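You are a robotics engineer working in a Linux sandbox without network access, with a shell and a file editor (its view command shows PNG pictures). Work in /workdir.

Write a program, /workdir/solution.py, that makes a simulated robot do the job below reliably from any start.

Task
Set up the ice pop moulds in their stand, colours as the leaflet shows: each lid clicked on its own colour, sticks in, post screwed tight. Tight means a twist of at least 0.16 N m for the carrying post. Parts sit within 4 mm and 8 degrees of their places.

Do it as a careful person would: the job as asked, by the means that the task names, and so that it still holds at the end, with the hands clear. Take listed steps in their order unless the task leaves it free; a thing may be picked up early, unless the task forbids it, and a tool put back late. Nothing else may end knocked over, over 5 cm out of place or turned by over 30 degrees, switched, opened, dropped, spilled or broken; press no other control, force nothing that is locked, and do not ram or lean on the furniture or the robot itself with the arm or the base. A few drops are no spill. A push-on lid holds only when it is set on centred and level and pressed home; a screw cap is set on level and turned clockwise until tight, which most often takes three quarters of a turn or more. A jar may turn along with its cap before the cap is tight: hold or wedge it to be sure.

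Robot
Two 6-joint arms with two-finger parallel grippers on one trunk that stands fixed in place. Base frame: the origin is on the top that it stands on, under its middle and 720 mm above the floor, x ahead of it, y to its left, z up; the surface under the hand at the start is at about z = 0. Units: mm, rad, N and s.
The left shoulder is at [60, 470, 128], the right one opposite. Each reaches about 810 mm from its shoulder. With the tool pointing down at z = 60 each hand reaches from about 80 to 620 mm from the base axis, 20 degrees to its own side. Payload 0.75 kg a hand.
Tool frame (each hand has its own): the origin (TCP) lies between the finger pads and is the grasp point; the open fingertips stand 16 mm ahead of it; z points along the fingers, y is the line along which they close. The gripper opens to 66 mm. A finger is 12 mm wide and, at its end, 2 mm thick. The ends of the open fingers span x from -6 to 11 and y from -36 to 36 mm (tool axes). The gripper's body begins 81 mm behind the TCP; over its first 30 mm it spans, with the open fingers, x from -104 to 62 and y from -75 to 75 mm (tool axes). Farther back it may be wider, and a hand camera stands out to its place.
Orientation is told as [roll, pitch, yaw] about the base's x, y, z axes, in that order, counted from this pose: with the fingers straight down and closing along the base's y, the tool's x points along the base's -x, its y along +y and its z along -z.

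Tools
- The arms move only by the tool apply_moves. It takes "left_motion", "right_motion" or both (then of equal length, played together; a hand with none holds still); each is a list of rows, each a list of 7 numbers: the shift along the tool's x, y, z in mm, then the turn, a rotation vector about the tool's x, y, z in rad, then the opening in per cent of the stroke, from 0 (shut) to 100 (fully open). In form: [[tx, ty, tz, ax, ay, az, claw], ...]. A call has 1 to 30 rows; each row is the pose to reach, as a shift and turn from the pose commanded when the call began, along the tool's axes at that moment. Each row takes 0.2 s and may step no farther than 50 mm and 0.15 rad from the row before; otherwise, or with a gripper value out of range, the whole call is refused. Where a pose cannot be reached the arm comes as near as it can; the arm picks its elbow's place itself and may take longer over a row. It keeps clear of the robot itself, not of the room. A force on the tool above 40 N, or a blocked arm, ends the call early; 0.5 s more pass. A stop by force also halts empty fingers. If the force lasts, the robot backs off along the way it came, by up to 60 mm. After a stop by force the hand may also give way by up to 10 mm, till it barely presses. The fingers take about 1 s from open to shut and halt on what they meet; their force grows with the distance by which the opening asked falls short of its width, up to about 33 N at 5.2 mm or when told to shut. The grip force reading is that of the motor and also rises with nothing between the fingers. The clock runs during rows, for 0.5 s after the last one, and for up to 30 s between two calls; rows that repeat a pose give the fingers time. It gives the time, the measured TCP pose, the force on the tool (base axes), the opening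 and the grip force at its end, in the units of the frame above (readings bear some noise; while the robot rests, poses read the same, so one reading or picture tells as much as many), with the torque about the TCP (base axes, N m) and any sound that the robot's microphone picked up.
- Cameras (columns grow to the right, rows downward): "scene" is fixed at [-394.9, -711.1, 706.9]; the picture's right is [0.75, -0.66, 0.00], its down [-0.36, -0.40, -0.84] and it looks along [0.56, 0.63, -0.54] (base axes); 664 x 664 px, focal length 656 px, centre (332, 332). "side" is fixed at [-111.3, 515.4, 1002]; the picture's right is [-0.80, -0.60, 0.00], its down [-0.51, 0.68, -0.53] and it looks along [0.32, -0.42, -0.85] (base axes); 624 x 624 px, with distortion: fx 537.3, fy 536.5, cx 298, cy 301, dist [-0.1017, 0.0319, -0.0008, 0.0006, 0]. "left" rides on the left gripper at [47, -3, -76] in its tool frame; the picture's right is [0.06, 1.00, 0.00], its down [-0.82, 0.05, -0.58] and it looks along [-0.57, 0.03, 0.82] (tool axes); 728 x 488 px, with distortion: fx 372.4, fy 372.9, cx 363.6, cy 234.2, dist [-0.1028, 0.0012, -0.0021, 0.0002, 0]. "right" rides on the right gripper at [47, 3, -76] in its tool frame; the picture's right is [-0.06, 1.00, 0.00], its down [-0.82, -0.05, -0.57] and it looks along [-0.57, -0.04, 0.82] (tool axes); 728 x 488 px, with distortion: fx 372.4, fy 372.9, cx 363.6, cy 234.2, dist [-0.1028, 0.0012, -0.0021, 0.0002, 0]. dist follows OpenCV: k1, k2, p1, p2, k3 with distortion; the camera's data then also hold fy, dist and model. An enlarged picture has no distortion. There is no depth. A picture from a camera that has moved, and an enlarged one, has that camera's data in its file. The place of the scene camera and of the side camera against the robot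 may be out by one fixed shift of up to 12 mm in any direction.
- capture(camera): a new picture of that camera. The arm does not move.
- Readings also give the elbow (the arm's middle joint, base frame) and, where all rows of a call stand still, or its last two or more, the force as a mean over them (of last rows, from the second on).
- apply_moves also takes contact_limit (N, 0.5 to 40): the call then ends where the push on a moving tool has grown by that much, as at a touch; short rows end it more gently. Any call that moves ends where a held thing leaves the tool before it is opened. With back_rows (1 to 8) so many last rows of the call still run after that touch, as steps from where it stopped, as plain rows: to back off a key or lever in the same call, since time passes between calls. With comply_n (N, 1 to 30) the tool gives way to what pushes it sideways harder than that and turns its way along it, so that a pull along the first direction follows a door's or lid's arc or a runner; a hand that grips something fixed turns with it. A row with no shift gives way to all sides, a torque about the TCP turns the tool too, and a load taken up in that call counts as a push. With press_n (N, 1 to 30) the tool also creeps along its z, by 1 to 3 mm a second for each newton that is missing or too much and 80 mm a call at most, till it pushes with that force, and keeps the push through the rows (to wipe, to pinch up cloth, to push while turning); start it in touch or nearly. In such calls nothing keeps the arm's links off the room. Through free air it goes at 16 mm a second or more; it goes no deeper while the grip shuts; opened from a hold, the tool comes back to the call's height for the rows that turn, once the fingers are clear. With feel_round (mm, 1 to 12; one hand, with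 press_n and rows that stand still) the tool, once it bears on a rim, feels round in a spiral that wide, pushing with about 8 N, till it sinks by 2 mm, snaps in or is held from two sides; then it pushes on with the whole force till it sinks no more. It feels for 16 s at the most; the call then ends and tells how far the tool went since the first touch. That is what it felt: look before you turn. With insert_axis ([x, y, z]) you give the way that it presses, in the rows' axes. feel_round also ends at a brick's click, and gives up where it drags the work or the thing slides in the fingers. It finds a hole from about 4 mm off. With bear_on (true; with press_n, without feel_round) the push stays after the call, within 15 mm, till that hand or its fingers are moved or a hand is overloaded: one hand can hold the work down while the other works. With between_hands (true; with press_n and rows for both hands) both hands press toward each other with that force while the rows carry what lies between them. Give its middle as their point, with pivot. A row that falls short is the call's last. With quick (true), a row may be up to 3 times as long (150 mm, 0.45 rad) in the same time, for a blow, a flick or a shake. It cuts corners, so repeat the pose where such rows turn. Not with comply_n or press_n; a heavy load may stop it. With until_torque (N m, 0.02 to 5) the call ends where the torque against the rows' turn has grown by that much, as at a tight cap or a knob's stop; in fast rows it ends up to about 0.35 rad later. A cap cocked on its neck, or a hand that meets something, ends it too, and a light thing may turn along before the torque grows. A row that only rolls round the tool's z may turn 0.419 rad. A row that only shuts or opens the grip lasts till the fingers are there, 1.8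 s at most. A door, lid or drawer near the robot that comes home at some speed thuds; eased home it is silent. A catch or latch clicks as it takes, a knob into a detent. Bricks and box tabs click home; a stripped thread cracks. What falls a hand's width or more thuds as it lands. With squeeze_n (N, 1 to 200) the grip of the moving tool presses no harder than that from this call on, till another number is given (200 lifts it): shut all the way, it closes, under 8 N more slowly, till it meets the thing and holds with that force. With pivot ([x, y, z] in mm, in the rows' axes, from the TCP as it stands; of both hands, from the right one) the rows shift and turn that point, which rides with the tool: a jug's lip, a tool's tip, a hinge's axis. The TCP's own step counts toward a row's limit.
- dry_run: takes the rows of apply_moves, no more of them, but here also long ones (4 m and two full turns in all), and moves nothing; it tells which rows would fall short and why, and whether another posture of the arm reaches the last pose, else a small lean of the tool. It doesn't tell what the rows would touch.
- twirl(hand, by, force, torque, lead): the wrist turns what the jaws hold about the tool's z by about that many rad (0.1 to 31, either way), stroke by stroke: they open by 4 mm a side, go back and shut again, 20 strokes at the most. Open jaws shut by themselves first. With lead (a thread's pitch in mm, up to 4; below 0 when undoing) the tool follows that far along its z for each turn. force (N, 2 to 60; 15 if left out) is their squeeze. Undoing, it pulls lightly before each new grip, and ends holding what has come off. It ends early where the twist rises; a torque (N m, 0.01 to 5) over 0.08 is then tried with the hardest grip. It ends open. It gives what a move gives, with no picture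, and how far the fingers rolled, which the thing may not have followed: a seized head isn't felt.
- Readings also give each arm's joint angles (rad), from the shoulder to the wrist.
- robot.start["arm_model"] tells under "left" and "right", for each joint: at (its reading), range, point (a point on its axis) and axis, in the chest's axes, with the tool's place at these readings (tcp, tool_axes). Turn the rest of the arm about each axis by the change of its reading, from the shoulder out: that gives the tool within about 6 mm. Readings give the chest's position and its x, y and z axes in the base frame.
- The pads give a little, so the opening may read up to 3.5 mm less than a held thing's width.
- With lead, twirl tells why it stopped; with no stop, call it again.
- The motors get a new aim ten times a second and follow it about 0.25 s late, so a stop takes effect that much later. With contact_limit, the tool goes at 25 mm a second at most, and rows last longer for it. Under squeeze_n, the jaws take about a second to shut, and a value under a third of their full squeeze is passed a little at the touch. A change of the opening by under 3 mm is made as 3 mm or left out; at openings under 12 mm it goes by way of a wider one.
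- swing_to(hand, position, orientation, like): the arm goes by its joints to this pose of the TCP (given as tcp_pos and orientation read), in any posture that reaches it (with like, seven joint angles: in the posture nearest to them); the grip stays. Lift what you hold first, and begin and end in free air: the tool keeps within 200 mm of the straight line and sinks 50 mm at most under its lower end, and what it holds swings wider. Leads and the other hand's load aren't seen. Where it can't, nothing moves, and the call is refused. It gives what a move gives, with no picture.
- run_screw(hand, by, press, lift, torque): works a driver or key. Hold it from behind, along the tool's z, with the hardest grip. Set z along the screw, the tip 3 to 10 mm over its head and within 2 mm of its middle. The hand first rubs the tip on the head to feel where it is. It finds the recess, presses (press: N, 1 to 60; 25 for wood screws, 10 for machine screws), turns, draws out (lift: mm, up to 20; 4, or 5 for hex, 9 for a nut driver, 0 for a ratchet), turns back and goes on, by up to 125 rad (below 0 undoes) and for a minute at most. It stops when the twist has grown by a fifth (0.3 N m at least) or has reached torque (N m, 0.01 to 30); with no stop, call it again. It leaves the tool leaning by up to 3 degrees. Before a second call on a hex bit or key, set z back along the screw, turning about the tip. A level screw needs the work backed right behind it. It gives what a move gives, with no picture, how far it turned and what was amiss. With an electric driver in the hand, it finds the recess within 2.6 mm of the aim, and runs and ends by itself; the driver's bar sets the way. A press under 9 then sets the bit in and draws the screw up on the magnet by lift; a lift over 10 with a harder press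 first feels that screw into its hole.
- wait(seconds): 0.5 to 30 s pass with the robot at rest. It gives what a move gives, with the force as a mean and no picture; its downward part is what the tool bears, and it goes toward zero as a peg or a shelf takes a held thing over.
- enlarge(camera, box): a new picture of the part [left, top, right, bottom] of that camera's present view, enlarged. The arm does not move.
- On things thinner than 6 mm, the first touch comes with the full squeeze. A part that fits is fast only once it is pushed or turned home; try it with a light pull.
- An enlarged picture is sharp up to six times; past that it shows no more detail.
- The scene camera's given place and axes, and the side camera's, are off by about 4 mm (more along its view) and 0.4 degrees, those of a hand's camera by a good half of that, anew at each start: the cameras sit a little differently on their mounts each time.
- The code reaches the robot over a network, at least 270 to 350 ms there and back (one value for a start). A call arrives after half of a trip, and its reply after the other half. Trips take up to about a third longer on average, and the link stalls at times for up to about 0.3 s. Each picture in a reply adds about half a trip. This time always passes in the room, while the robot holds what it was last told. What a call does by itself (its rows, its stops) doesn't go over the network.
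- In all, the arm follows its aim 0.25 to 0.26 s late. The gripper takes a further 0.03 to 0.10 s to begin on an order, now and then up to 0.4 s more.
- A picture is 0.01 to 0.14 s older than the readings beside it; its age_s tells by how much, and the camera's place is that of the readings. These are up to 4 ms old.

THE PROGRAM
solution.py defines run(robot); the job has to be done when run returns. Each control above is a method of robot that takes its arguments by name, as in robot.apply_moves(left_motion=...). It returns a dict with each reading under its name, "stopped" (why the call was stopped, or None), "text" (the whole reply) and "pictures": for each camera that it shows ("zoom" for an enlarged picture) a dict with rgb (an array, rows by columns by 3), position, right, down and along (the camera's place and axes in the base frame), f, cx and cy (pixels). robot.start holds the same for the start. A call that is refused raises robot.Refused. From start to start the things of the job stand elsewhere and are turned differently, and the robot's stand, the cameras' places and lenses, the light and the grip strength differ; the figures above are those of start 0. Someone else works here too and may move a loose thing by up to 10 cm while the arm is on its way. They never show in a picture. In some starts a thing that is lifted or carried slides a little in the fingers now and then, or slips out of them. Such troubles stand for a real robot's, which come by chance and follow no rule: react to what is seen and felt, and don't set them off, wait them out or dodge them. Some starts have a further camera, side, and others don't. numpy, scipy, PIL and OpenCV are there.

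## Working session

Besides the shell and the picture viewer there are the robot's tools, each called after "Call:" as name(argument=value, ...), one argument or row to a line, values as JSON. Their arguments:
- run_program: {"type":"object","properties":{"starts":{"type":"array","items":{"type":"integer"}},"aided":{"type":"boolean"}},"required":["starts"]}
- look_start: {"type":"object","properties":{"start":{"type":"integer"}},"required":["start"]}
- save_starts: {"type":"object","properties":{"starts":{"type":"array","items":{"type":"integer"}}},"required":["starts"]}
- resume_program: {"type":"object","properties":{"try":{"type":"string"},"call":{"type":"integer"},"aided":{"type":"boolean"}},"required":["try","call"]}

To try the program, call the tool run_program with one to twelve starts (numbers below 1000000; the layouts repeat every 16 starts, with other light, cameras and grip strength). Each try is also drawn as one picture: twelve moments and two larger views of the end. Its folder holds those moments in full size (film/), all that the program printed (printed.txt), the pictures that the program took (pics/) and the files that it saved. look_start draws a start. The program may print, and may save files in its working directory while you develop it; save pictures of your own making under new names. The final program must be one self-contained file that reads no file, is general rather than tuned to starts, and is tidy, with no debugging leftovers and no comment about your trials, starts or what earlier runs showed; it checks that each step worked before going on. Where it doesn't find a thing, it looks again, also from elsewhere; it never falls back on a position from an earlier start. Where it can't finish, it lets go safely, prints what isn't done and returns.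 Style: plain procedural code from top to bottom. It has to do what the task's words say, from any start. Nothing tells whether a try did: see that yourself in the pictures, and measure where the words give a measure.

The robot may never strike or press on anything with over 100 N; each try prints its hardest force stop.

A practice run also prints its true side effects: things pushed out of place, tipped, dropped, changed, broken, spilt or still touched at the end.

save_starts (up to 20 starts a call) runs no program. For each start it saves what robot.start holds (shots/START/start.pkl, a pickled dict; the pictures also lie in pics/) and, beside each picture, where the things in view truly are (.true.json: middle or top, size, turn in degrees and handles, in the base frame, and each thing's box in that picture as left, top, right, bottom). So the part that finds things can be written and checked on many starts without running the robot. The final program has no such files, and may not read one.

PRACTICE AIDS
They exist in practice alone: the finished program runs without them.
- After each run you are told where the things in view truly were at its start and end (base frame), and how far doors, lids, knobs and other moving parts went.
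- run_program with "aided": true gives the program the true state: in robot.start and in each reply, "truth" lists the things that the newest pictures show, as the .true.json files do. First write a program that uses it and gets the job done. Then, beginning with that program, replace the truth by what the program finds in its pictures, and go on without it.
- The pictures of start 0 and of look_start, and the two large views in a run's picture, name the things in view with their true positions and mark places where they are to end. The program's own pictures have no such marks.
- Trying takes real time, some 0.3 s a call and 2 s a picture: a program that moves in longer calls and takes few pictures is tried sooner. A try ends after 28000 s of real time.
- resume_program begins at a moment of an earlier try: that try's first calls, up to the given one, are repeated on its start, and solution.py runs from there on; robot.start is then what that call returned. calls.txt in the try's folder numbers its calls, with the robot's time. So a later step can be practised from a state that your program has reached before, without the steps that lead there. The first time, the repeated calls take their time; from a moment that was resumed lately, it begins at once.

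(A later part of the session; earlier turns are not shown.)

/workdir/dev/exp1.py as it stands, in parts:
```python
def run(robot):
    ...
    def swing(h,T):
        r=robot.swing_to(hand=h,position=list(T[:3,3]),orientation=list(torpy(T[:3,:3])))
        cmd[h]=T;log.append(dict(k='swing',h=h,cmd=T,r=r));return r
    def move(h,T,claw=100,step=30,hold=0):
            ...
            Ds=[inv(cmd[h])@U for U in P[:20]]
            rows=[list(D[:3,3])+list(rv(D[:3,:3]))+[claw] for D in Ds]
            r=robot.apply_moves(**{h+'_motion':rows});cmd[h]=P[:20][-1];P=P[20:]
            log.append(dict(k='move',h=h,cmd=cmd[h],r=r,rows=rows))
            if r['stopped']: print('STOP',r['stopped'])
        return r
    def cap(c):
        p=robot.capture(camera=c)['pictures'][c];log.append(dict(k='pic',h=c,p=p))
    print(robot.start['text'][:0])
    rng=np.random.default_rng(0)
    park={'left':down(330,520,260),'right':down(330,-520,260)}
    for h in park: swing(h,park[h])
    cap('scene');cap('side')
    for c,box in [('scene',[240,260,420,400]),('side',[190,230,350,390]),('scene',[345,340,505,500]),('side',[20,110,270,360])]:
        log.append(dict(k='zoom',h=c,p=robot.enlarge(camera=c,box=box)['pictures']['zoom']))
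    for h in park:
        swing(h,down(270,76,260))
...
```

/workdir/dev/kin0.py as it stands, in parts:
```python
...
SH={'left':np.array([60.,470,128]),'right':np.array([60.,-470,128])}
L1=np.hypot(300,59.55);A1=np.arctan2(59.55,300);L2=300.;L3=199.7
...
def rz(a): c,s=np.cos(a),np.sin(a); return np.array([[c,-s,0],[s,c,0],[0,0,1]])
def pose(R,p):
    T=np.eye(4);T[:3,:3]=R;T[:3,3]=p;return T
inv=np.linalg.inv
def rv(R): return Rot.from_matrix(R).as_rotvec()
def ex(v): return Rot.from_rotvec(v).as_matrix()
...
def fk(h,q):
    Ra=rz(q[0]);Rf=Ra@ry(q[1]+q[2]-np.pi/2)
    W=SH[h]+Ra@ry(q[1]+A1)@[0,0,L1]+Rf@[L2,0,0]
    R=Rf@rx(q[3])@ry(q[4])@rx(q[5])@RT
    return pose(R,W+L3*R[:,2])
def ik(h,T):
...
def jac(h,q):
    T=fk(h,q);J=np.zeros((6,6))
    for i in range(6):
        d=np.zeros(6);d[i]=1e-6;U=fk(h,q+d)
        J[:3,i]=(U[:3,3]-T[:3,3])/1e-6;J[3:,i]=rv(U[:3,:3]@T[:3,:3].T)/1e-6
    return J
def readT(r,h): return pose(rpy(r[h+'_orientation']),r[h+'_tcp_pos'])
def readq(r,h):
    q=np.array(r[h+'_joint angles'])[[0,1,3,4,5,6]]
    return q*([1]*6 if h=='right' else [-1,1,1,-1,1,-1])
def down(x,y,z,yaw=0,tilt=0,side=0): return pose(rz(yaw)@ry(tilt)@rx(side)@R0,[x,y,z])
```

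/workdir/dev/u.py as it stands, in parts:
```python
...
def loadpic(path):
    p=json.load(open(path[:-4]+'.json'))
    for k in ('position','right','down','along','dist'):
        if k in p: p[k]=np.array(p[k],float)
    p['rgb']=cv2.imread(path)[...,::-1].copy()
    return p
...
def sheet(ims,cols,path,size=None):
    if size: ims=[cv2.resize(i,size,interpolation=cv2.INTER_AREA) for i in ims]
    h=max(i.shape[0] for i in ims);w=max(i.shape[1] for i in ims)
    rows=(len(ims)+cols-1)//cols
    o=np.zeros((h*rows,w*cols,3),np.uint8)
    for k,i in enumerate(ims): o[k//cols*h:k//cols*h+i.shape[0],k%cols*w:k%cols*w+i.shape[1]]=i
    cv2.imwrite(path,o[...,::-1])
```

View /workdir/v/a.png

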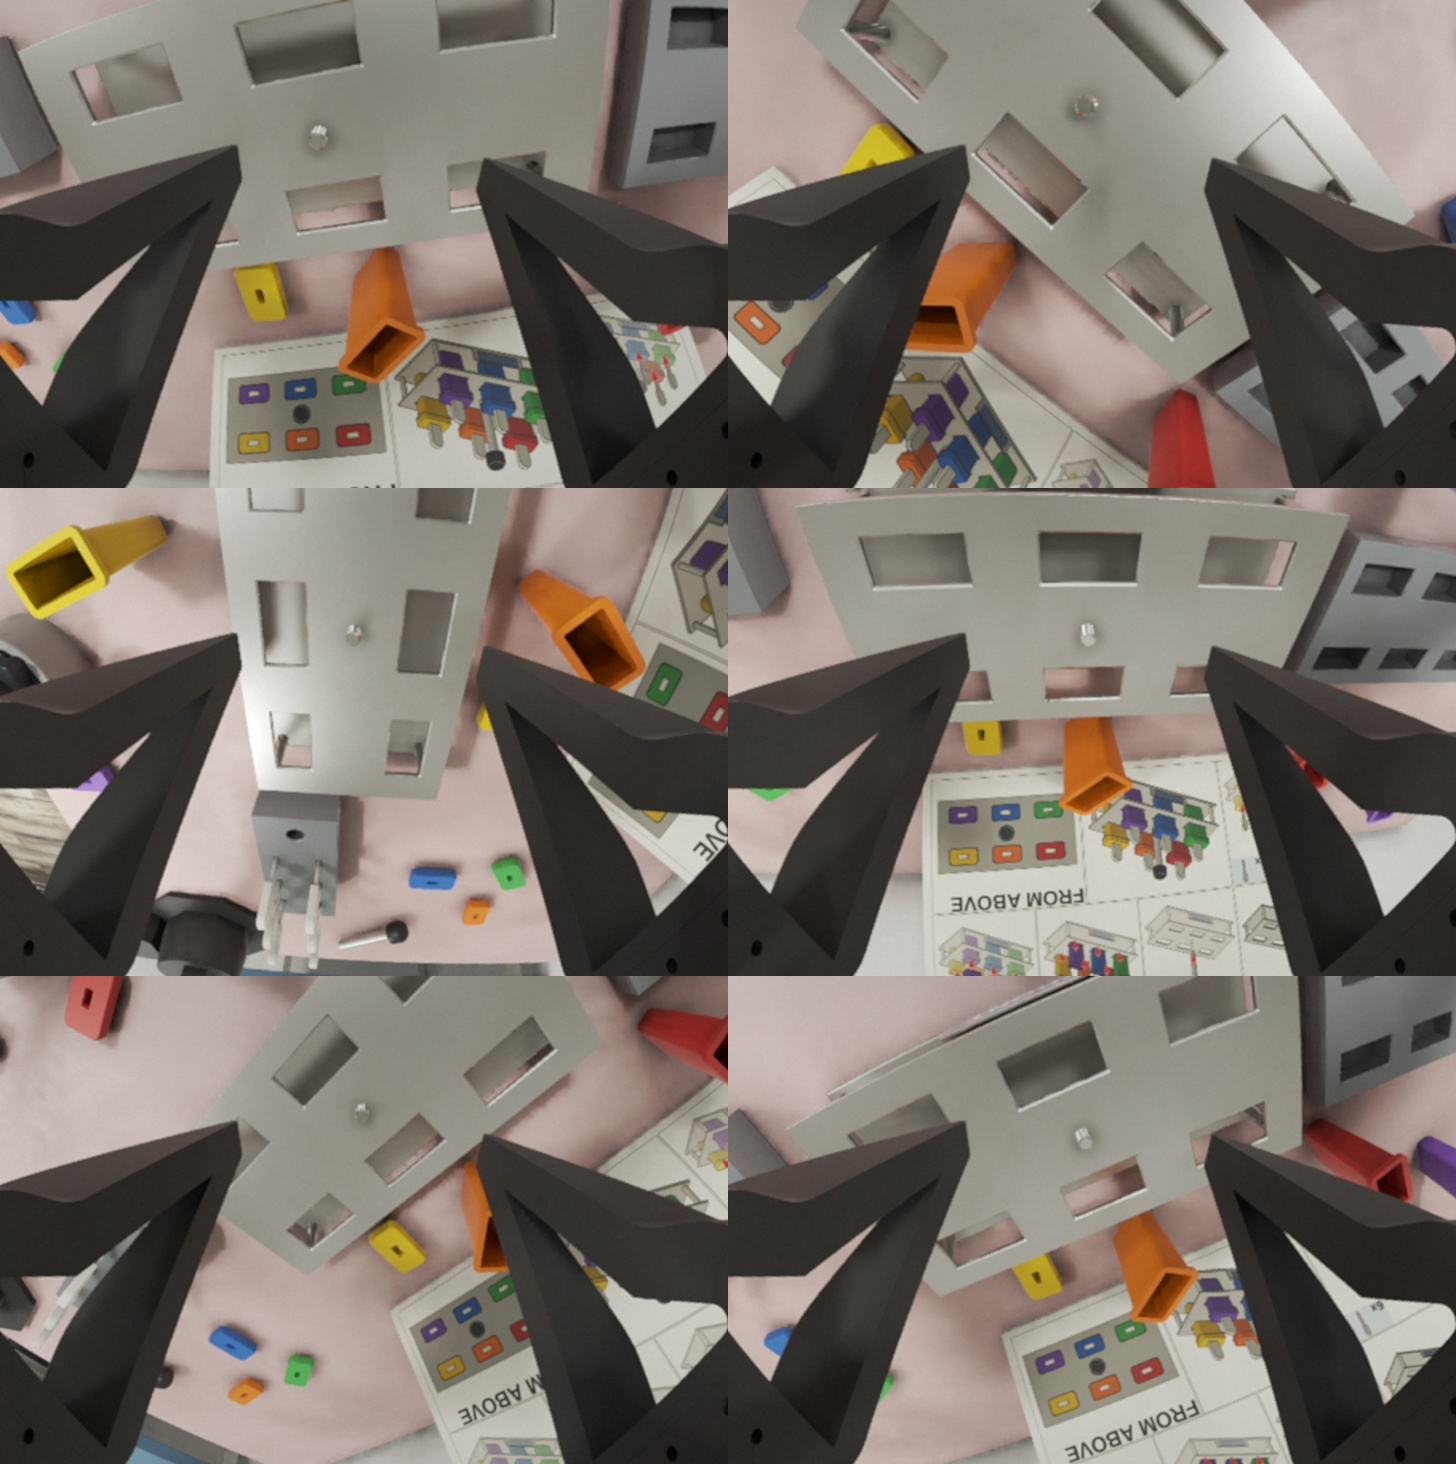

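```bash
cd /workdir; cat > dev/fit0.py <<'E'
import sys;sys.path.insert(0,'/workdir/dev')
from u import *
from kin0 import *
from scipy.optimize import least_squares
np.set_printoptions(precision=2,suppress=True,linewidth=160)
def camT(p):
    R=np.c_[p['right'],p['down'],p['along']];U,_,V=np.linalg.svd(R)
    return pose(U@V,p['position'])
def proj(p,P):
    z=np.maximum(P[...,2],1);x=P[...,0]/z;y=P[...,1]/z
    k1,k2,p1,p2,k3=p.get('dist',np.zeros(5));r2=np.minimum(x*x+y*y,2.8);k=1+r2*(k1+r2*(k2+r2*k3))
    return np.stack([(x*k+2*p1*x*y+p2*(r2+2*x*x))*p['f']+p['cx'],(y*k+2*p2*x*y+p1*(r2+2*y*y))*p.get('fy',p['f'])+p['cy']],-1)
def tf(T,P): return P@T[:3,:3].T+T[:3,3]
def rect(cx,cy,a,b,z,n):
    X=[];Tn=[]
    c=np.array([[a,b],[-a,b],[-a,-b],[a,-b],[a,b]])+[cx,cy]
    for i in range(4):
        m=n[i%2];t=(np.arange(m)+.5)/m*.86+.07
        X+=[np.c_[c[i]+t[:,None]*(c[i+1]-c[i]),np.full(m,z)]];d=(c[i+1]-c[i]);Tn+=[np.tile(np.r_[d/np.linalg.norm(d),0],(m,1))]
    return np.vstack(X),np.vstack(Tn)
def standm(k):
    parts=[rect(0,0,k[0],k[1],0,(20,40))]+[rect(i*k[2],j*k[3],k[4],k[5],0,(5,8)) for i in(-1,1) for j in(-1,0,1)]
    return np.vstack([a for a,b in parts]),np.vstack([b for a,b in parts])
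def samp(img,P): return cv2.remap(img,P[...,0].astype(np.float32),P[...,1].astype(np.float32),cv2.INTER_LINEAR,borderMode=cv2.BORDER_REPLICATE)
def prof(p,img,bad,C,X,Tn,L):
    u=proj(p,tf(C,X));t=proj(p,tf(C,X+Tn*.5))-u;t/=np.linalg.norm(t,axis=1)[:,None]+1e-9;n=t[:,::-1]*[1,-1]
    s=np.arange(-L-1,L+1.01,.5)
    G=u[:,None]+s[None,:,None]*n[:,None]
    v=sum(samp(img,G+k*t[:,None]) for k in(-2,-1,0,1,2))/5
    g=np.linalg.norm(v[:,4:]-v[:,:-4],axis=2);s=s[2:-2]
    b=samp(bad,G[:,2:-2])>.1;H,W=bad.shape
    b|=(G[:,2:-2,0]<3)|(G[:,2:-2,1]<3)|(G[:,2:-2,0]>W-4)|(G[:,2:-2,1]>H-4)
    g[b]=0
    return u,n,s,g,b
def twist(x): return pose(ex(x[3:]),x[:3])
def fitstand(p,S,k,hand=True,Ls=(8,5,3,2,2)):
    img=cv2.GaussianBlur(p['rgb'].astype(np.float32),(0,0),.7)
    bad=cv2.dilate(cv2.morphologyEx((img.max(2)<75).astype(np.uint8),cv2.MORPH_OPEN,np.ones((9,9))),np.ones((13,13))).astype(np.float32)
    C=inv(camT(p))@S;X,Tn=standm(k)
    im2=cv2.GaussianBlur(img,(0,0),1.5);gx=cv2.Sobel(im2,cv2.CV_32F,1,0)/8;gy=cv2.Sobel(im2,cv2.CV_32F,0,1)/8
    A=np.dstack([(gx*gx).sum(2),(gx*gy).sum(2),(gy*gy).sum(2)]);A=A/(A[...,0]+A[...,2]+9)[...,None]*(1-bad[...,None])
    A=cv2.GaussianBlur(A,(0,0),2)
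    best=(-1,None)
    for roll in np.arange(-.12,.121,.02) if hand else [0]:
      for sc in (.94,.97,1,1.03,1.06) if hand else [1]:
        D=pose(rz(roll),[0,0,0])@C;D[:3,3]*=sc
        u=proj(p,tf(D,X));t=proj(p,tf(D,X+Tn*.5))-u;t/=np.linalg.norm(t,axis=1)[:,None];n=t[:,::-1]*[1,-1]
        g=np.stack(np.meshgrid(np.arange(-45,46,3),np.arange(-45,46,3)),-1).reshape(-1,2)
        a=cv2.remap(A,(u[None,:,0]+g[:,:1]).astype(np.float32),(u[None,:,1]+g[:,1:]).astype(np.float32),cv2.INTER_LINEAR)
        sco=(a[...,0]*(n[:,0]**2-.3)+2*a[...,1]*n[:,0]*n[:,1]+a[...,2]*(n[:,1]**2-.3)).sum(1);i=sco.argmax()
        if sco[i]>best[0]:
            E=D.copy();E[:2,3]+=g[i]/p['f']*E[2,3];best=(sco[i],E)
    C=best[1]
    for L in Ls:
        u,n,s,g,b=prof(p,img,bad,C,X,Tn,L)
        sc=np.minimum(g,40)*np.exp(-.5*(s/L/1.2)**2)*((g>=np.roll(g,1,1))&(g>=np.roll(g,-1,1)));sc[:,[0,-1]]=0
        i=sc.argmax(1).clip(1,len(s)-2);r=np.arange(len(i));ok=(sc[r,i]>5)&~b[:,len(s)//2]
        a0,a1,a2=g[r,i-1],g[r,i],g[r,i+1];off=s[i]+.25*(a0-a2)/np.minimum(a0-2*a1+a2,-1e-6)
        tgt=u+n*off[:,None]
        res=least_squares(lambda x:((proj(p,tf(C@twist(x),X[ok]))-tgt[ok])*n[ok]).sum(1),np.zeros(6),loss='cauchy',f_scale=L/4,x_scale=[1,1,1,.01,.01,.01])
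        C=C@twist(res.x)
    return C,(tgt,n,ok),np.median(abs(res.fun))
def draw(p,C,X,col=(255,0,0),im=None):
    im=p['rgb'].copy() if im is None else im
    for u in proj(p,tf(C,X)): cv2.circle(im,(int(u[0]*16),int(u[1]*16)),14,col,-1,cv2.LINE_AA,4)
    return im
if __name__=='__main__':
    k=np.array([69,133,38,86,15,27.]);S=pose(np.eye(3),[279,76,62])
    fs=sorted(glob.glob('runs/005_start0/pics/*_left.png'))[1:]
    ps=[loadpic(f) for f in fs]
    for it in range(3):
        out=[fitstand(p,S,k) for p in ps]
        def f(x):
            kk=x[:6].copy();kk[1]=133;X,_=standm(kk)
            return np.concatenate([((proj(p,tf(C@twist(x[6+6*i:12+6*i]),X[ok]))-tgt[ok])*n[ok]).sum(1) for i,(p,(C,(tgt,n,ok),e)) in enumerate(zip(ps[:12],out))])
        r=least_squares(f,np.r_[k,np.zeros(72)],loss='cauchy',f_scale=1,max_nfev=15,x_scale='jac');k=r.x[:6];k[1]=133;print(k,np.median(abs(r.fun)))
    print(np.array([o[2] for o in out]))
    sheet([draw(p,o[0],standm(k)[0]) for p,o in list(zip(ps,out))[:4]],2,'v/a.png')
E
time python3 dev/fit0.py
```

```text
[ 69.07 133.    38.57  85.18  14.55  26.33] 0.2965384466712613
[ 69.03 133.    38.94  84.38  14.19  25.62] 0.29769207845637435
[ 69.14 133.    39.41  83.94  13.97  25.21] 0.3026387457280668
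[0.45 0.2  0.35 0.23 0.31 0.45 0.19 0.31 0.41 0.32 0.31 0.24 0.38 0.34 0.62 0.27 0.38 0.41 0.32 0.15 0.38 0.33 0.31 0.44 0.24 0.22 0.33 0.33 0.33 0.34]
real	1m47.569s
user	1m44.701s
sys	0m7.155s
```

View /workdir/v/a.png

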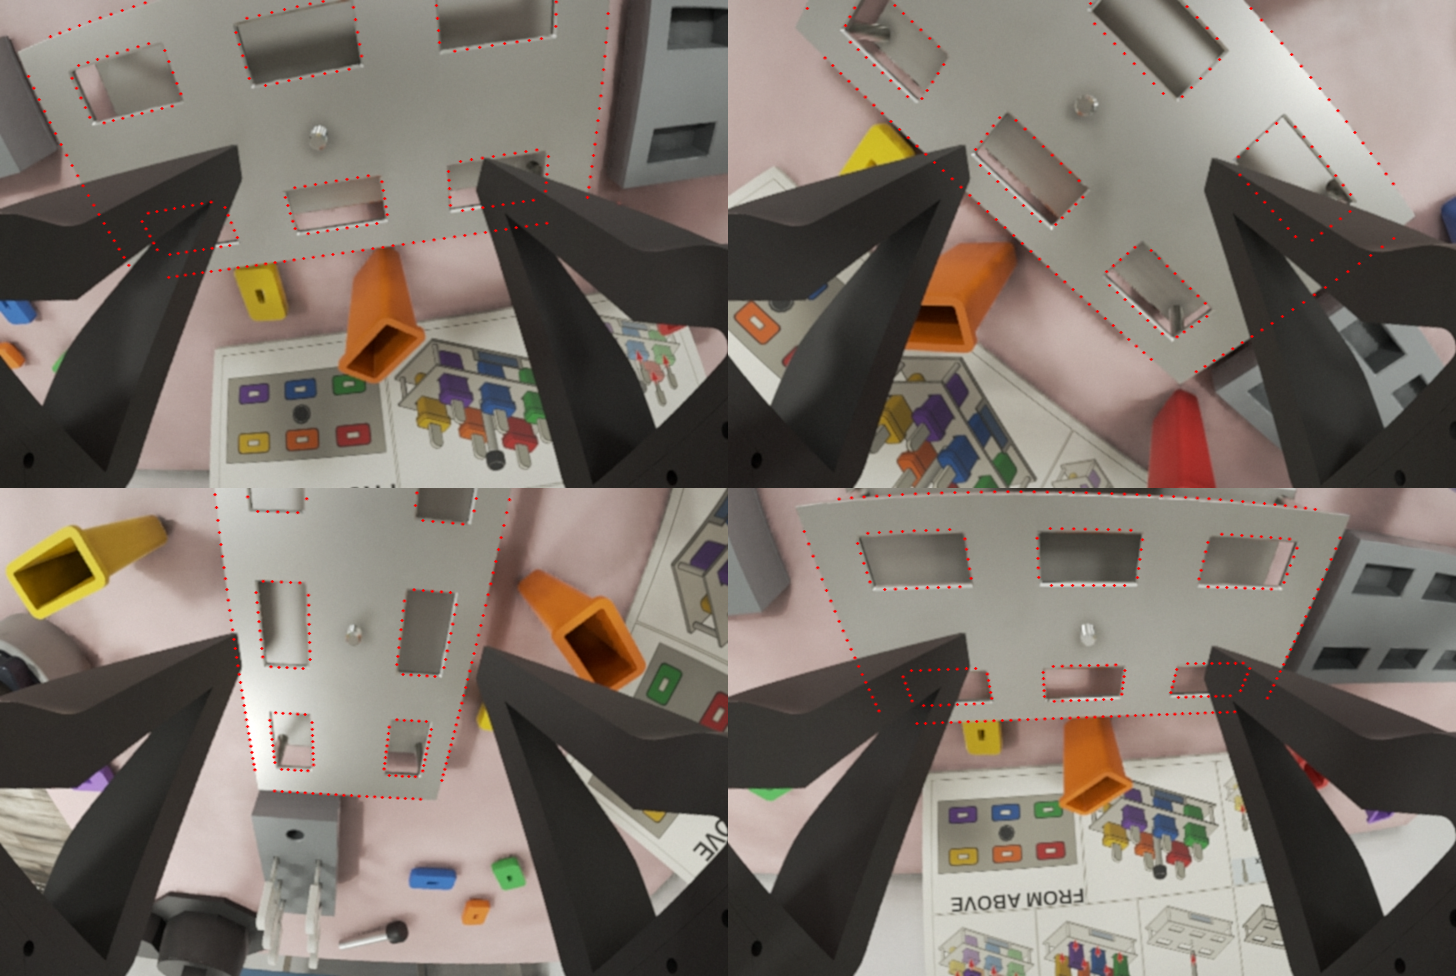

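```bash
cd /workdir; python3 - <<'E'
s=open('dev/fit0.py').read()
s=s.replace("def fitstand(p,S,k,hand=True,Ls=(8,5,3,2,2)):","def fitstand(p,S,k,hand=True,Ls=(8,5,3,2,2),C0=None):")
s=s.replace("    for roll in np.arange(-.12,.121,.02) if hand else [0]:","    for roll in [] if C0 is not None else np.arange(-.12,.121,.03) if hand else [0]:").replace("(.94,.97,1,1.03,1.06)","(.96,1,1.04)")
s=s.replace("    C=best[1]\n","    C=best[1] if C0 is None else C0\n")
open('dev/fit0.py','w').write(s)
E
cat > dev/t1.py <<'E'
from fit0 import *
k=np.array([69,133,40,83,13.5,24.5]);S=pose(np.eye(3),[279,76,62])
res={}
for st in (0,16,32):
    fs=sorted(glob.glob(f'runs/005_start{st}/pics/*_left.png'))[1:]
    ps=[loadpic(f) for f in fs]
    out=[fitstand(p,S,k) for p in ps]
    for it in range(5 if st==0 else 0):
        def f(x):
            kk=x[:6].copy();kk[1]=133;X,_=standm(kk)
            return np.concatenate([((proj(p,tf(C@twist(x[6+6*i:12+6*i]),X[ok]))-tgt[ok])*n[ok]).sum(1) for i,(p,(C,(tgt,n,ok),e)) in enumerate(zip(ps[:10],out))])
        r=least_squares(f,np.r_[k,np.zeros(60)],loss='cauchy',f_scale=1,max_nfev=8,x_scale='jac');k=r.x[:6];k[1]=133;print(k,np.median(abs(r.fun)))
        out=[fitstand(p,S,k,C0=o[0],Ls=(4,3,2)) for p,o in zip(ps,out)]
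    print(np.array([o[2] for o in out]))
    res[st]=[(camT(p),o[0],o[2]) for p,o in zip(ps,out)]
pickle.dump(res,open('dev/res1.pkl','wb'))
E
time python3 dev/t1.py
cat > dev/t2.py <<'E'
from fit0 import *
res=pickle.load(open('dev/res1.pkl','rb'))
d=pickle.load(open('shots/0/start.pkl','rb'));M=inv(readT(d,'left'))@camT(d['pictures']['left'])
for st in res:
    d=pickle.load(open('shots/0/start.pkl','rb'))
    print(st)
    for Cr,C,e in res[st][:14]:
        Tt=pose(np.eye(3),[279,76,62])@inv(C)@inv(M);Tr=Cr@inv(M)
        print(ik('left',Tr),'dp',Tt[:3,3]-Tr[:3,3],'dr',np.degrees(rv(Tt[:3,:3]@Tr[:3,:3].T)),'dq',np.degrees(ik('left',Tt)-ik('left',Tr)))
E
python3 dev/t2.py
```

```text
[ 68.98 133.    39.92  83.2   13.52  24.61] 0.329641589216197
[ 68.94 133.    39.88  83.24  13.5   24.62] 0.31856605920093645
[ 68.93 133.    39.87  83.24  13.5   24.63] 0.32411474977291
[ 68.93 133.    39.87  83.25  13.5   24.62] 0.32334025357301344
[ 68.92 133.    39.86  83.25  13.5   24.62] 0.3226683849554443
[0.36 0.29 0.23 0.33 0.32 0.27 0.3  0.29 0.31 0.36 0.32 0.25 0.31 0.27 0.46 0.27 0.23 0.24 0.38 0.18 0.28 0.37 0.34 0.22 0.41 0.4  0.29 0.18 0.23 0.38]
[0.31 0.27 0.19 0.26 0.33 0.21 0.35 0.33 0.23 0.34 0.28 0.21 0.31 0.31 0.31 0.21 0.2  0.22 0.29 0.15 0.25 0.42 0.27 0.27 0.29 0.29 0.25 0.17 0.21 0.26]
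[0.33 0.25 0.21 0.24 0.28 0.29 0.34 0.28 0.22 0.3  0.34 0.22 0.31 0.27 0.37 0.17 0.23 0.25 0.37 0.22 0.35 0.3  0.26 0.23 0.35 0.36 0.33 0.16 0.2  0.34]
0
[-1.06  0.3   1.42 -0.    1.48 -0.81] dp [3.9  6.16 0.27] dr [-1.62  1.7   1.29] dq [ 1.91 -1.06  1.54 -2.27 -1.    0.96]
[-0.94  0.19  1.66 -0.23  1.14 -1.5 ] dp [3.66 6.95 2.02] dr [-1.65  1.79  1.7 ] dq [ 2.04 -0.98  1.36 -2.74 -0.34  1.23]
[-1.02  0.25  1.39  0.    1.51  0.58] dp [1.42 2.88 0.09] dr [-1.79  0.98  1.26] dq [ 1.2  -1.04  1.49 -1.79 -1.44  0.1 ]
[-1.29  0.34  1.28  0.23  1.59 -1.26] dp [ 0.51  7.83 -1.3 ] dr [-1.38  1.12  1.04] dq [ 1.01 -2.08  3.14 -1.46 -2.02 -0.39]
[-1.09  0.25  1.3   0.01  1.64 -0.23] dp [4.34 5.24 0.21] dr [-1.77  1.83  1.04] dq [ 2.01 -1.02  1.43 -2.43 -1.07  0.93]
[-1.24  0.4   1.21  0.18  1.7  -0.81] dp [4.78 7.76 0.55] dr [-1.61  2.44  0.88] dq [ 2.12 -1.66  2.13 -2.66 -1.34  1.18]
[-0.98  0.41  1.06  0.01  1.7   1.48] dp [0.31 4.05 0.2 ] dr [-2.03  1.2   0.85] dq [ 1.23 -1.6   2.48 -2.13 -1.87  0.2 ]
[-1.2   0.31  1.44  0.17  1.41  0.24] dp [ 1.95  4.65 -0.24] dr [-1.71  1.34  1.33] dq [ 1.31 -1.3   1.78 -1.87 -1.6   0.08]
[-1.07  0.28  1.45  0.01  1.45  0.12] dp [2.49 3.96 0.26] dr [-1.68  1.23  1.52] dq [ 1.44 -1.03  1.45 -1.92 -1.28  0.25]
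[-0.84  0.52  0.83 -0.14  2.    1.12] dp [1.78 2.51 0.95] dr [-1.64  0.79  0.68] dq [ 1.07 -0.95  1.48 -1.64 -1.19  0.23]
[-1.04  0.18  1.37  0.    1.64  0.  ] dp [ 3.07  4.01 -0.85] dr [-1.79  1.31  1.15] dq [ 1.68 -0.99  1.51 -2.04 -1.37  0.51]
[-0.95  0.22  1.43 -0.22  1.42 -1.92] dp [1.97 7.4  1.14] dr [-1.71  1.54  1.27] dq [ 1.81 -1.43  2.16 -2.37 -0.98  1.01]
[-1.07  0.2   1.42  0.    1.58  0.06] dp [ 2.65  4.02 -0.61] dr [-1.78  1.2   1.21] dq [ 1.54 -1.11  1.65 -1.91 -1.49  0.45]
[-1.31  0.28  1.23  0.37  1.68  0.96] dp [ 3.16  5.29 -2.92] dr [-1.82  2.32  0.58] dq [ 1.78 -1.53  2.13 -2.76 -1.96  0.39]
16
[-1.07  0.3   1.41 -0.    1.48 -0.82] dp [-0.4   4.31 -0.77] dr [-1.91  1.12  1.7 ] dq [ 1.13 -1.53  2.4  -1.95 -1.98 -0.25]
[-0.93  0.19  1.66 -0.23  1.15 -1.5 ] dp [3.81 3.75 1.63] dr [-2.03  2.03  2.23] dq [ 1.95 -0.63  1.05 -3.13 -0.64  0.77]
[-1.02  0.25  1.4   0.    1.51  0.58] dp [ 1.    3.97 -1.31] dr [-1.6   1.45  1.76] dq [ 1.37 -0.96  1.64 -2.09 -1.26 -0.2 ]
[-1.29  0.34  1.28  0.23  1.59 -1.26] dp [-0.32  6.18 -2.9 ] dr [-1.85  1.28  1.49] dq [ 0.98 -2.    3.27 -1.78 -2.54 -0.95]
[-1.09  0.25  1.29  0.01  1.64 -0.23] dp [ 1.58  4.35 -1.43] dr [-1.65  1.8   1.62] dq [ 1.59 -1.1   1.85 -2.37 -1.34 -0.07]
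[-1.24  0.4   1.21  0.17  1.7  -0.81] dp [-0.88  5.91 -2.72] dr [-1.72  1.11  1.62] dq [ 0.92 -1.99  3.33 -1.76 -2.46 -1.02]
[-0.98  0.41  1.06  0.01  1.71  1.48] dp [ 0.61  5.11 -0.57] dr [-1.57  0.82  1.34] dq [ 1.09 -1.66  2.7  -1.58 -1.89 -0.38]
[-1.2   0.31  1.44  0.18  1.41  0.23] dp [-0.61  5.4  -1.  ] dr [-1.32  1.3   2.01] dq [ 0.96 -1.29  1.93 -1.7  -1.24 -0.95]
[-1.07  0.29  1.46  0.01  1.44  0.12] dp [ 1.41  4.06 -1.16] dr [-1.62  1.62  2.02] dq [ 1.47 -0.94  1.62 -2.25 -1.29 -0.14]
[-0.84  0.52  0.84 -0.14  1.99  1.12] dp [ 1.81  3.85 -0.68] dr [-1.3   1.02  1.1 ] dq [ 1.19 -1.    1.92 -1.64 -1.21 -0.06]
[-1.04  0.17  1.37  0.    1.64  0.  ] dp [ 0.76  2.97 -1.75] dr [-1.52  1.48  1.76] dq [ 1.35 -0.83  1.47 -2.07 -1.18 -0.44]
[-0.95  0.22  1.43 -0.21  1.42 -1.91] dp [3.11 4.11 0.44] dr [-2.05  1.67  1.88] dq [ 1.78 -0.99  1.74 -2.63 -1.34  0.44]
[-1.07  0.2   1.42 -0.    1.57  0.06] dp [ 1.27  3.48 -1.64] dr [-1.52  1.57  1.82] dq [ 1.44 -0.88  1.54 -2.13 -1.23 -0.25]
[-1.31  0.28  1.23  0.37  1.68  0.96] dp [ 3.6   5.92 -3.54] dr [-1.37  2.24  1.21] dq [ 1.78 -1.19  1.82 -2.56 -1.39 -0.05]
32
[-1.06  0.3   1.41  0.    1.48 -0.81] dp [ 5.57  4.02 -5.63] dr [-1.26  1.9   1.74] dq [ 1.95 -0.09  1.24 -2.28 -1.28  0.58]
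[-0.94  0.19  1.66 -0.22  1.15 -1.51] dp [ 5.44  5.84 -4.02] dr [-1.67  2.05  1.99] dq [ 2.23 -0.24  1.56 -3.06 -1.11  1.43]
[-1.02  0.25  1.39 -0.    1.51  0.58] dp [ 0.31 -0.2  -5.71] dr [-1.4   1.    1.65] dq [ 0.76 -0.31  1.56 -1.6  -1.91 -0.73]
[-1.29  0.35  1.28  0.23  1.59 -1.26] dp [ 4.08  7.23 -6.53] dr [-1.29  1.34  1.48] dq [ 1.51 -1.49  3.24 -1.65 -2.56 -0.41]
[-1.08  0.25  1.29  0.    1.64 -0.23] dp [ 3.47  1.85 -6.48] dr [-1.27  1.34  1.46] dq [ 1.38 -0.38  1.79 -1.79 -1.89 -0.09]
[-1.24  0.4   1.21  0.18  1.7  -0.81] dp [ 6.31  5.78 -6.48] dr [-1.23  2.07  1.42] dq [ 2.04 -0.82  2.23 -2.28 -1.95  0.44]
[-0.98  0.41  1.06  0.    1.7   1.48] dp [-3.5   3.1  -5.98] dr [-1.85  0.71  1.18] dq [ 0.56 -2.13  4.47 -1.64 -3.49 -0.71]
[-1.2   0.31  1.45  0.18  1.41  0.23] dp [ 1.12  2.14 -6.44] dr [-1.39  1.03  1.79] dq [ 0.9  -0.5   1.84 -1.44 -2.12 -0.96]
[-1.07  0.28  1.45  0.01  1.44  0.12] dp [ 2.64  0.87 -5.92] dr [-1.4   1.19  1.87] dq [ 1.17 -0.13  1.34 -1.76 -1.85 -0.37]
[-0.84  0.52  0.84 -0.14  1.99  1.12] dp [-1.34  0.67 -4.94] dr [-1.35  0.66  0.97] dq [ 0.56 -1.41  3.37 -1.4  -2.59 -0.3 ]
[-1.04  0.18  1.37 -0.    1.64  0.  ] dp [ 3.03  0.45 -6.61] dr [-1.29  1.29  1.61] dq [ 1.28 -0.1   1.41 -1.79 -1.75 -0.32]
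[-0.95  0.22  1.43 -0.22  1.41 -1.91] dp [ 3.11  7.8  -5.21] dr [-1.88  1.92  1.66] dq [ 2.14 -1.21  3.14 -2.82 -2.04  1.29]
[-1.07  0.2   1.42 -0.    1.57  0.07] dp [ 2.23  0.51 -6.43] dr [-1.27  1.07  1.67] dq [ 1.08 -0.22  1.53 -1.58 -1.9  -0.47]
[-1.3   0.28  1.23  0.37  1.68  0.96] dp [ 1.47  4.09 -9.43] dr [-1.64  1.72  0.93] dq [ 1.25 -1.35  3.26 -2.18 -2.91 -0.82]
real	1m30.306s
user	1m17.199s
sys	0m5.588s
```

```bash
cd /workdir; cat > dev/t2.py <<'E'
from fit0 import *
res=pickle.load(open('dev/res1.pkl','rb'))
d=pickle.load(open('shots/0/start.pkl','rb'));M=inv(readT(d,'left'))@camT(d['pictures']['left'])
print(M)
h='left'
def grav(q):
    T=fk(h,q);J=jac(h,q)
    r=np.linalg.norm(T[:2,3]-100*T[:2,2]-SH[h][:2])
    Jc=J[:3]+np.cross(J[3:].T,-110*T[:3,2]).T
    t=-Jc[2]*0.8
    t[1]+=-(-1)*(L1*np.sin(q[1]+A1)*1.2+150*np.cos(q[1]+q[2]-np.pi/2)*.7);t[2]+=150*np.cos(q[1]+q[2]-np.pi/2)*.7
    return t/400
for st in res:
    Q=np.array([ik(h,Cr@inv(M)) for Cr,C,e in res[st]]);sg=np.sign(np.diff(Q,axis=0));Q=Q[1:];Cs=[r[1] for r in res[st]][1:]
    G=np.array([grav(q) for q in Q])
    def f(x,use):
        S=pose(rz(x[3]),x[:3]+[279,76,62]);o=[]
        for q,s,g,C in zip(Q,sg,G,Cs):
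            qq=q+x[5:11]+use[0]*x[11:17]*s+use[1]*x[17:23]*g+use[2]*(x[29:35]*np.sin(q)+x[35:41]*np.cos(q))
            Tt=fk(h,qq);C=C.copy();C[:3,3]*=1+x[4];Tm=S@inv(C)@inv(M@twist(x[23:29]))
            o+=[np.r_[(Tm[:3,3]-Tt[:3,3]),np.degrees(rv(Tm[:3,:3]@Tt[:3,:3].T))*3]]
        return np.array(o)
    pri=np.r_[5,5,3,.03,.02,[.03]*18,[2]*3,[.005]*3,[.02]*12]
    for use in [(0,0,0),(1,0,0),(1,1,0),(1,1,1)]:
        r=least_squares(lambda x:np.r_[f(x,use).ravel(),x/pri*.5],np.zeros(41),x_scale=pri,loss='soft_l1');x=r.x
        e=f(x,use);print(st,use,'rms',e.std(0)/[1,1,1,3,3,3])
        if use==(1,1,0): print('  stand',x[:3],np.degrees(x[3]),'scale',x[4]*100,'\n  off',np.degrees(x[5:11]),'bl',np.degrees(x[11:17]),'\n  cmp',np.degrees(x[17:23]),'mount',x[23:26],np.degrees(x[26:29]))
E
python3 dev/t2.py
```

```text
[[  0.06  -0.82  -0.58  47.33]
 [  1.     0.05   0.03  -3.62]
 [  0.    -0.58   0.82 -75.5 ]
 [  0.     0.     0.     1.  ]]
0 (0, 0, 0) rms [1.   0.52 0.57 0.18 0.34 0.1 ]
0 (1, 0, 0) rms [1.   0.52 0.56 0.18 0.33 0.09]
0 (1, 1, 0) rms [1.   0.52 0.56 0.18 0.32 0.09]
  stand [ 0.85 -5.97 -1.43] 0.2177003861681754 scale 1.2283259628991494 
  off [ 1.16 -0.29  0.24 -2.13 -0.5  -0.13] bl [-0.01  0.01  0.   -0.03 -0.01  0.01] 
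  cmp [-0.   -0.04 -0.21  2.08  0.79  0.  ] mount [ 1.05 -0.04  1.77] [-0.13  0.13  0.07]
0 (1, 1, 1) rms [0.97 0.5  0.55 0.17 0.32 0.1 ]
16 (0, 0, 0) rms [1.11 0.39 0.43 0.14 0.34 0.07]
16 (1, 0, 0) rms [1.09 0.4  0.42 0.14 0.34 0.07]
16 (1, 1, 0) rms [1.08 0.4  0.41 0.14 0.34 0.07]
  stand [ 1.32 -6.14 -2.18] 0.7439392106779795 scale 1.3731949440767313 
  off [ 1.17  0.08  0.31 -2.13 -0.84 -1.18] bl [-0.01 -0.02 -0.03 -0.02 -0.04 -0.02] 
  cmp [-0.   -0.12 -0.23  0.23 -0.12  0.  ] mount [-0.45 -0.55  0.4 ] [ 0.24 -0.03 -0.05]
16 (1, 1, 1) rms [1.02 0.36 0.39 0.14 0.34 0.06]
32 (0, 0, 0) rms [0.86 0.49 0.31 0.13 0.26 0.08]
32 (1, 0, 0) rms [0.85 0.48 0.31 0.13 0.26 0.08]
32 (1, 1, 0) rms [0.86 0.47 0.31 0.13 0.26 0.08]
  stand [ 1.3  -7.72 -1.59] 0.370353350261859 scale 1.7498930318163493 
  off [ 1.01  0.11  0.07 -2.07 -0.67 -0.81] bl [-0.   -0.01 -0.01 -0.01 -0.02 -0.01] 
  cmp [-0.   -0.08 -0.2   0.65 -0.07  0.  ] mount [-0.64  0.58  6.04] [0.22 0.26 0.16]
32 (1, 1, 1) rms [0.82 0.47 0.3  0.13 0.25 0.08]
```

```bash
cd /workdir; python3 - <<'E'
s=open('dev/exp1.py').read()
head=s[:s.index("    print(robot.start")]
open('dev/exphead.py','w').write(head+'''    def zoom(c,P,half,tag):
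        p=robot.capture(camera=c)['pictures'][c]
        d=np.array(P,float)-p['position'];z=d@p['along'];u=p['f']*(d@p['right'])/z+p['cx'];v=p['f']*(d@p['down'])/z+p['cy'];w=p['f']*half/z
        H,W=p['rgb'].shape[:2]
        log.append(dict(k='pic',h=c,p=p,tag=tag))
        log.append(dict(k='zoom',h=c,tag=tag,p=robot.enlarge(camera=c,box=[max(0,u-w),max(0,v-w),min(W,u+w),min(H,v+w)])['pictures']['zoom']))
    def lookat(h,P,dist,yaw,tilt,side=0):
        T=down(0,0,0,yaw,tilt,side);d=T[:3,:3]@[-.35,0,.937]
        T[:3,3]=np.array(P)-d*dist-T[:3,:3]@[47,0,-76]
        q=ik(h,T)
        if q is None or q[4]>2.15 or abs(q[5])>3 or q[2]<.1: print('skip',P,yaw,tilt);return False
        move(h,T);return True
    rng=np.random.default_rng(0)
    park={'left':down(330,520,260),'right':down(330,-520,260)}
    for h in park: swing(h,park[h])
''')
E
cat > dev/exp2.py <<'E'
    try:
        h='right'
        C=robot.start['pictures']['scene']['position'];P=np.array([280,-120,260.]);d=(P-C)/np.linalg.norm(P-C)
        zt=np.array([0,0,-1.]);zt-=d*(zt@d);zt/=np.linalg.norm(zt)
        for nm,x in (('gx',-d),('gy',np.cross(d,zt))):
            T=pose(np.c_[x,np.cross(zt,x),zt],P);print(ik(h,T))
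            for cl in (100,30):
                move(h,T,cl,hold=6);zoom('scene',P-zt*70,130,nm)
        for yaw,tilt in [(0,0),(0,-.6),(1.2,0),(1.57,-.6),(-1.2,-.3),(2.6,-.3)]:
            if lookat(h,[225,-225,70],235,yaw,tilt): zoom(h,[225,-225,70],110,'block')
        move(h,down(380,-380,220))
        for yaw,tilt in [(0,0),(0,-.7),(1.5,-.7)]:
            if lookat(h,[459,-351,10],150,yaw,tilt): zoom(h,[459,-351,10],45,'lid')
        move(h,down(380,-380,220))
        for yaw,tilt in [(0,0),(.8,0),(-1.5,-.4)]:
            if lookat(h,[350,-440,10],190,yaw,tilt): zoom(h,[350,-440,10],90,'post')
        move(h,park[h])
        h='left'
        for yaw,tilt in [(0,0),(-1.2,-.4),(.35,-.7)]:
            move(h,down(330,266,240))
            if lookat(h,[398,266,60],190,yaw,tilt): zoom(h,[398,266,60],65,'mould')
        move(h,down(300,266,240))
        for yaw,tilt in [(0,0),(-1.5,0)]:
            if lookat(h,[279,76,62],190,yaw,tilt): zoom(h,[279,76,62],70,'stud')
            if lookat(h,[285,310,20],300,yaw,tilt): zoom(h,[285,310,20],130,'tray')
        move(h,park[h])
        for h,s in (('left',1),('right',-1)):
            for P in ([280,s*60,170],[250,s*220,200],[330,s*480,170],[280,s*-30,150]):
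                T=down(*P);move(h,T);q0=ik(h,T)
                for i in range(30):
                    q=q0+rng.uniform(-1,1,6)*[.02,.04,.04,.03,.03,.03]*(1+(i%3==0))
                    move(h,fk(h,q));log[-1]['tag']='id'
                    if i%5==0: log.append(dict(k='wait',h=h,cmd=cmd[h],r=robot.wait(seconds=1)))
            move(h,park[h])
    finally: pickle.dump(log,open('log.pkl','wb'))
E
cat dev/kin0.py dev/exphead.py dev/exp2.py > solution.py
```

```text
(no output)
```

Call:
run_program(
  starts=[0],
)

```text
start 0: the program ran to its end; ended at 677 s after 403 calls; force stops 1, the hardest at 40 N; side effects: none; picture: runs/006_start0/film.png
truly, at the start (base frame, mm): red mould middle [398.0, 266.0, 44.0], turned -159.0 degrees; pop stick middle [248.0, -193.0, 61.0], turned -90.0 degrees; orange mould middle [404.0, 80.0, 44.0], turned 138.0 degrees; pop stick middle [247.0, -238.0, 61.0], turned -90.0 degrees; yellow mould middle [124.0, 104.0, 44.0], turned 21.0 degrees; pop stick middle [247.0, -283.0, 61.0], turned -90.0 degrees; green mould middle [42.0, 201.0, 44.0], turned -144.0 degrees; pop stick middle [204.0, -192.0, 61.0], turned -90.0 degrees; blue mould middle [167.0, 277.0, 44.0], turned -99.0 degrees; pop stick middle [203.0, -237.0, 61.0], turned -90.0 degrees; purple mould middle [478.0, 407.0, 44.0], turned -164.0 degrees; pop stick middle [203.0, -282.0, 61.0], turned -90.0 degrees; red lid middle [87.0, -20.0, 9.0], turned -76.0 degrees; orange lid middle [459.0, -351.0, 9.0], turned -86.0 degrees; yellow lid middle [407.0, -13.0, 9.0], turned 176.0 degrees; green lid middle [476.0, -250.0, 9.0], turned -59.0 degrees
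truly, at the end (base frame, mm): red mould middle [398.0, 266.0, 44.0], turned -159.0 degrees; pop stick middle [248.0, -193.0, 61.0], turned -90.0 degrees; orange mould middle [404.0, 80.0, 44.0], turned 138.0 degrees; pop stick middle [247.0, -238.0, 61.0], turned -90.0 degrees; yellow mould middle [124.0, 104.0, 44.0], turned 21.0 degrees; pop stick middle [247.0, -283.0, 61.0], turned -90.0 degrees; green mould middle [42.0, 201.0, 44.0], turned -144.0 degrees; pop stick middle [204.0, -192.0, 61.0], turned -90.0 degrees; blue mould middle [167.0, 277.0, 44.0], turned -99.0 degrees; pop stick middle [203.0, -237.0, 61.0], turned -90.0 degrees; purple mould middle [478.0, 407.0, 44.0], turned -164.0 degrees; pop stick middle [203.0, -282.0, 61.0], turned -90.0 degrees; red lid middle [87.0, -20.0, 9.0], turned -76.0 degrees; orange lid middle [459.0, -351.0, 9.0], turned -86.0 degrees; yellow lid middle [407.0, -13.0, 9.0], turned 176.0 degrees; green lid middle [476.0, -250.0, 9.0], turned -59.0 degrees
[0.95856658 0.57830364 0.68051093 0.14593373 2.32815833 0.31560776]
[0.95856658 0.57830364 0.68051093 0.14593373 2.32815833 1.88640408]
STOP stopped in row 20 (right hand): the force on the tool passed its limit at 40 N (the readings are from after the stop); the commanded pose is now the measured one
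```

```bash
cd /workdir; cat > dev/t3.py <<'E'
from fit0 import *
log=pickle.load(open('runs/006_start0/log.pkl','rb'))
for i,e in enumerate(log):
    if e['k']=='move' and e['r']['stopped']: print(i,e['h'],e['cmd'][:3,3],ik(e['h'],e['cmd']),readq(e['r'],e['h']),e['r'][e['h']+'_ft_force'],e['rows'][-3:])
z=[e for e in log if e['k']=='zoom'];print([(i,e['tag'],e['p']['rgb'].shape) for i,e in enumerate(z)])
sheet([e['p']['rgb'] for e in z[:4]],2,'v/a.png')
E
python3 dev/t3.py
```

```text
50 right [ 406.67 -427.28   13.61] [ 0.05  0.22  2.06  0.16  0.87 -0.93] [-0.18  0.23  2.03  0.23  0.84 -1.03] [1.4, -1.2, 6.4] [[np.float64(14.423482725126235), np.float64(9.252014746035286), np.float64(10.095163331768703), np.float64(-0.42582342921209204), np.float64(0.12272058431256258), np.float64(-0.45106301414385686), 100], [np.float64(13.208254375491293), np.float64(10.577727905269228), np.float64(9.586946516349201), np.float64(-0.45610044518768506), np.float64(0.10960865567877486), np.float64(-0.4765882358575318), 100], [np.float64(11.73978546750547), np.float64(11.881948543460112), np.float64(8.965319001618127), np.float64(-0.48614839531087234), np.float64(0.0940077847933115), np.float64(-0.5020676170095709), 100]]
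[(0, 'gx', (664, 664, 3)), (1, 'gx', (664, 664, 3)), (2, 'gy', (664, 664, 3)), (3, 'gy', (664, 664, 3)), (4, 'block', (485, 728, 3)), (5, 'block', (485, 728, 3)), (6, 'block', (485, 728, 3)), (7, 'block', (485, 728, 3)), (8, 'block', (485, 728, 3)), (9, 'block', (485, 728, 3)), (10, 'lid', (485, 728, 3)), (11, 'lid', (485, 728, 3)), (12, 'lid', (485, 728, 3)), (13, 'post', (485, 728, 3)), (14, 'post', (485, 728, 3)), (15, 'post', (485, 728, 3)), (16, 'mould', (485, 728, 3)), (17, 'mould', (485, 728, 3)), (18, 'mould', (485, 728, 3)), (19, 'stud', (485, 728, 3)), (20, 'tray', (485, 728, 3)), (21, 'stud', (485, 728, 3)), (22, 'tray', (485, 728, 3))]
```

View /workdir/v/a.png

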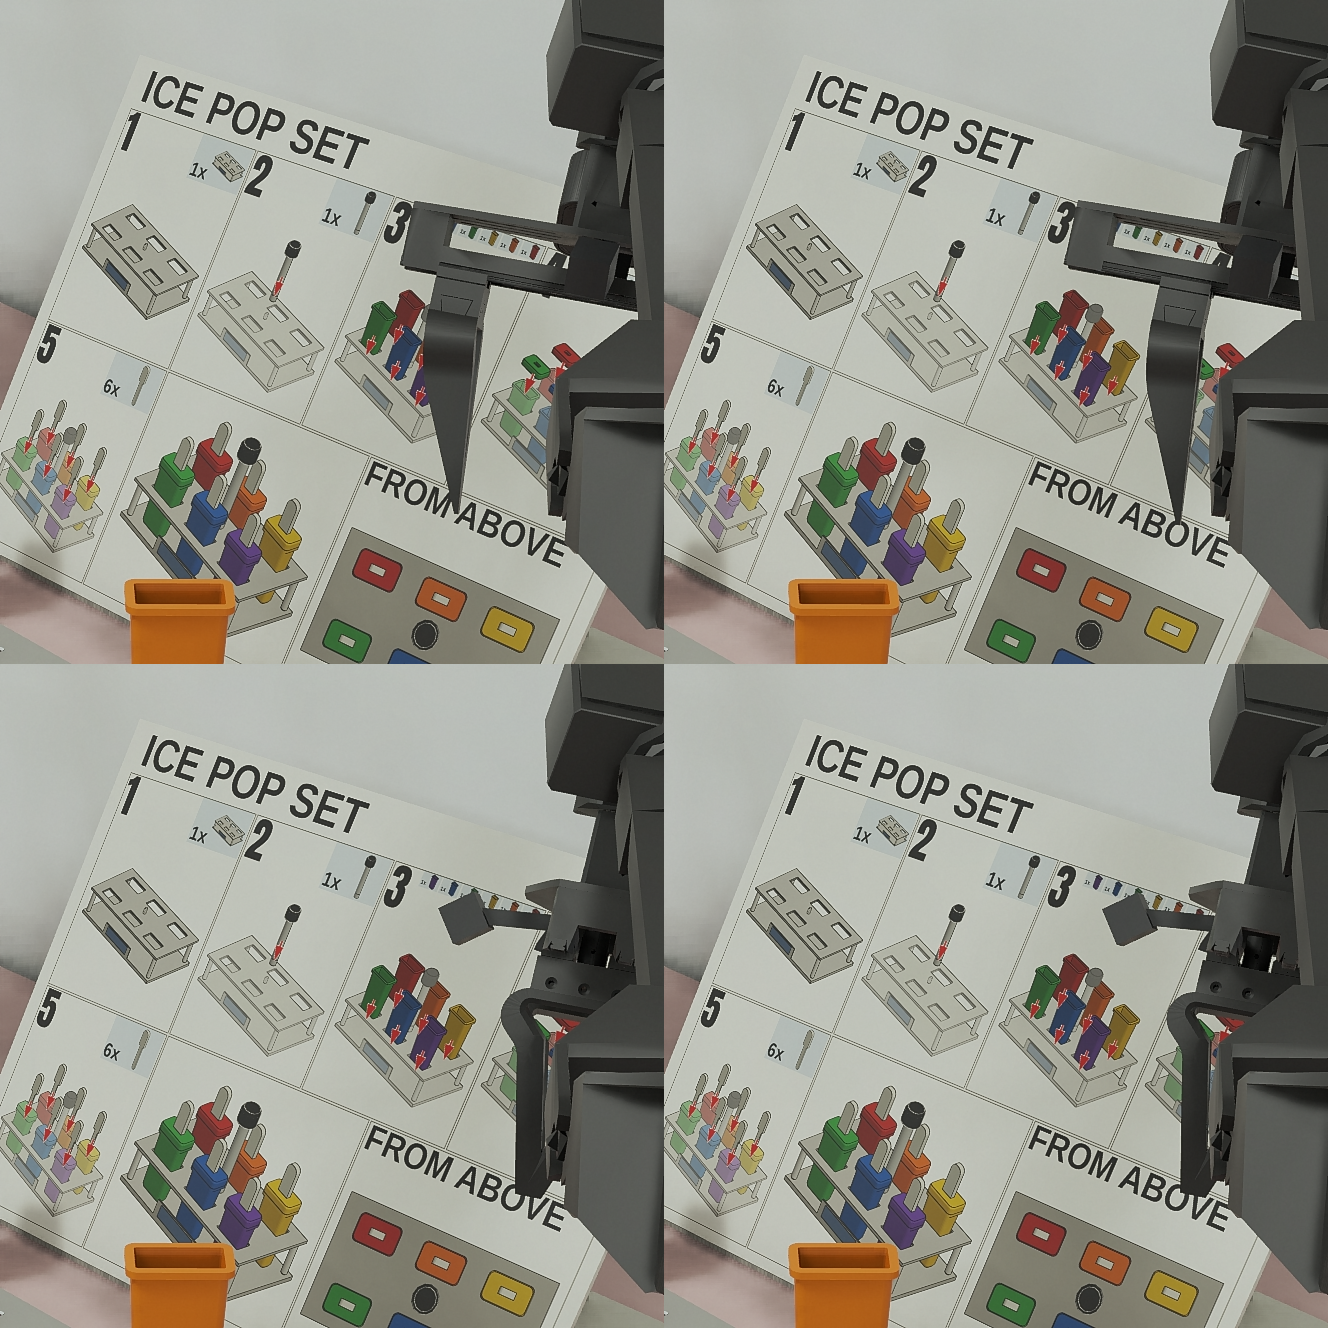

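```bash
cd /workdir; cat >> dev/t3.py <<'E'
sheet([z[i]['p']['rgb'] for i in (4,5,7,10,11,13,16,17,19,20)],2,'v/a.png')
E
python3 dev/t3.py >/dev/null
```

```text
(no output)
```

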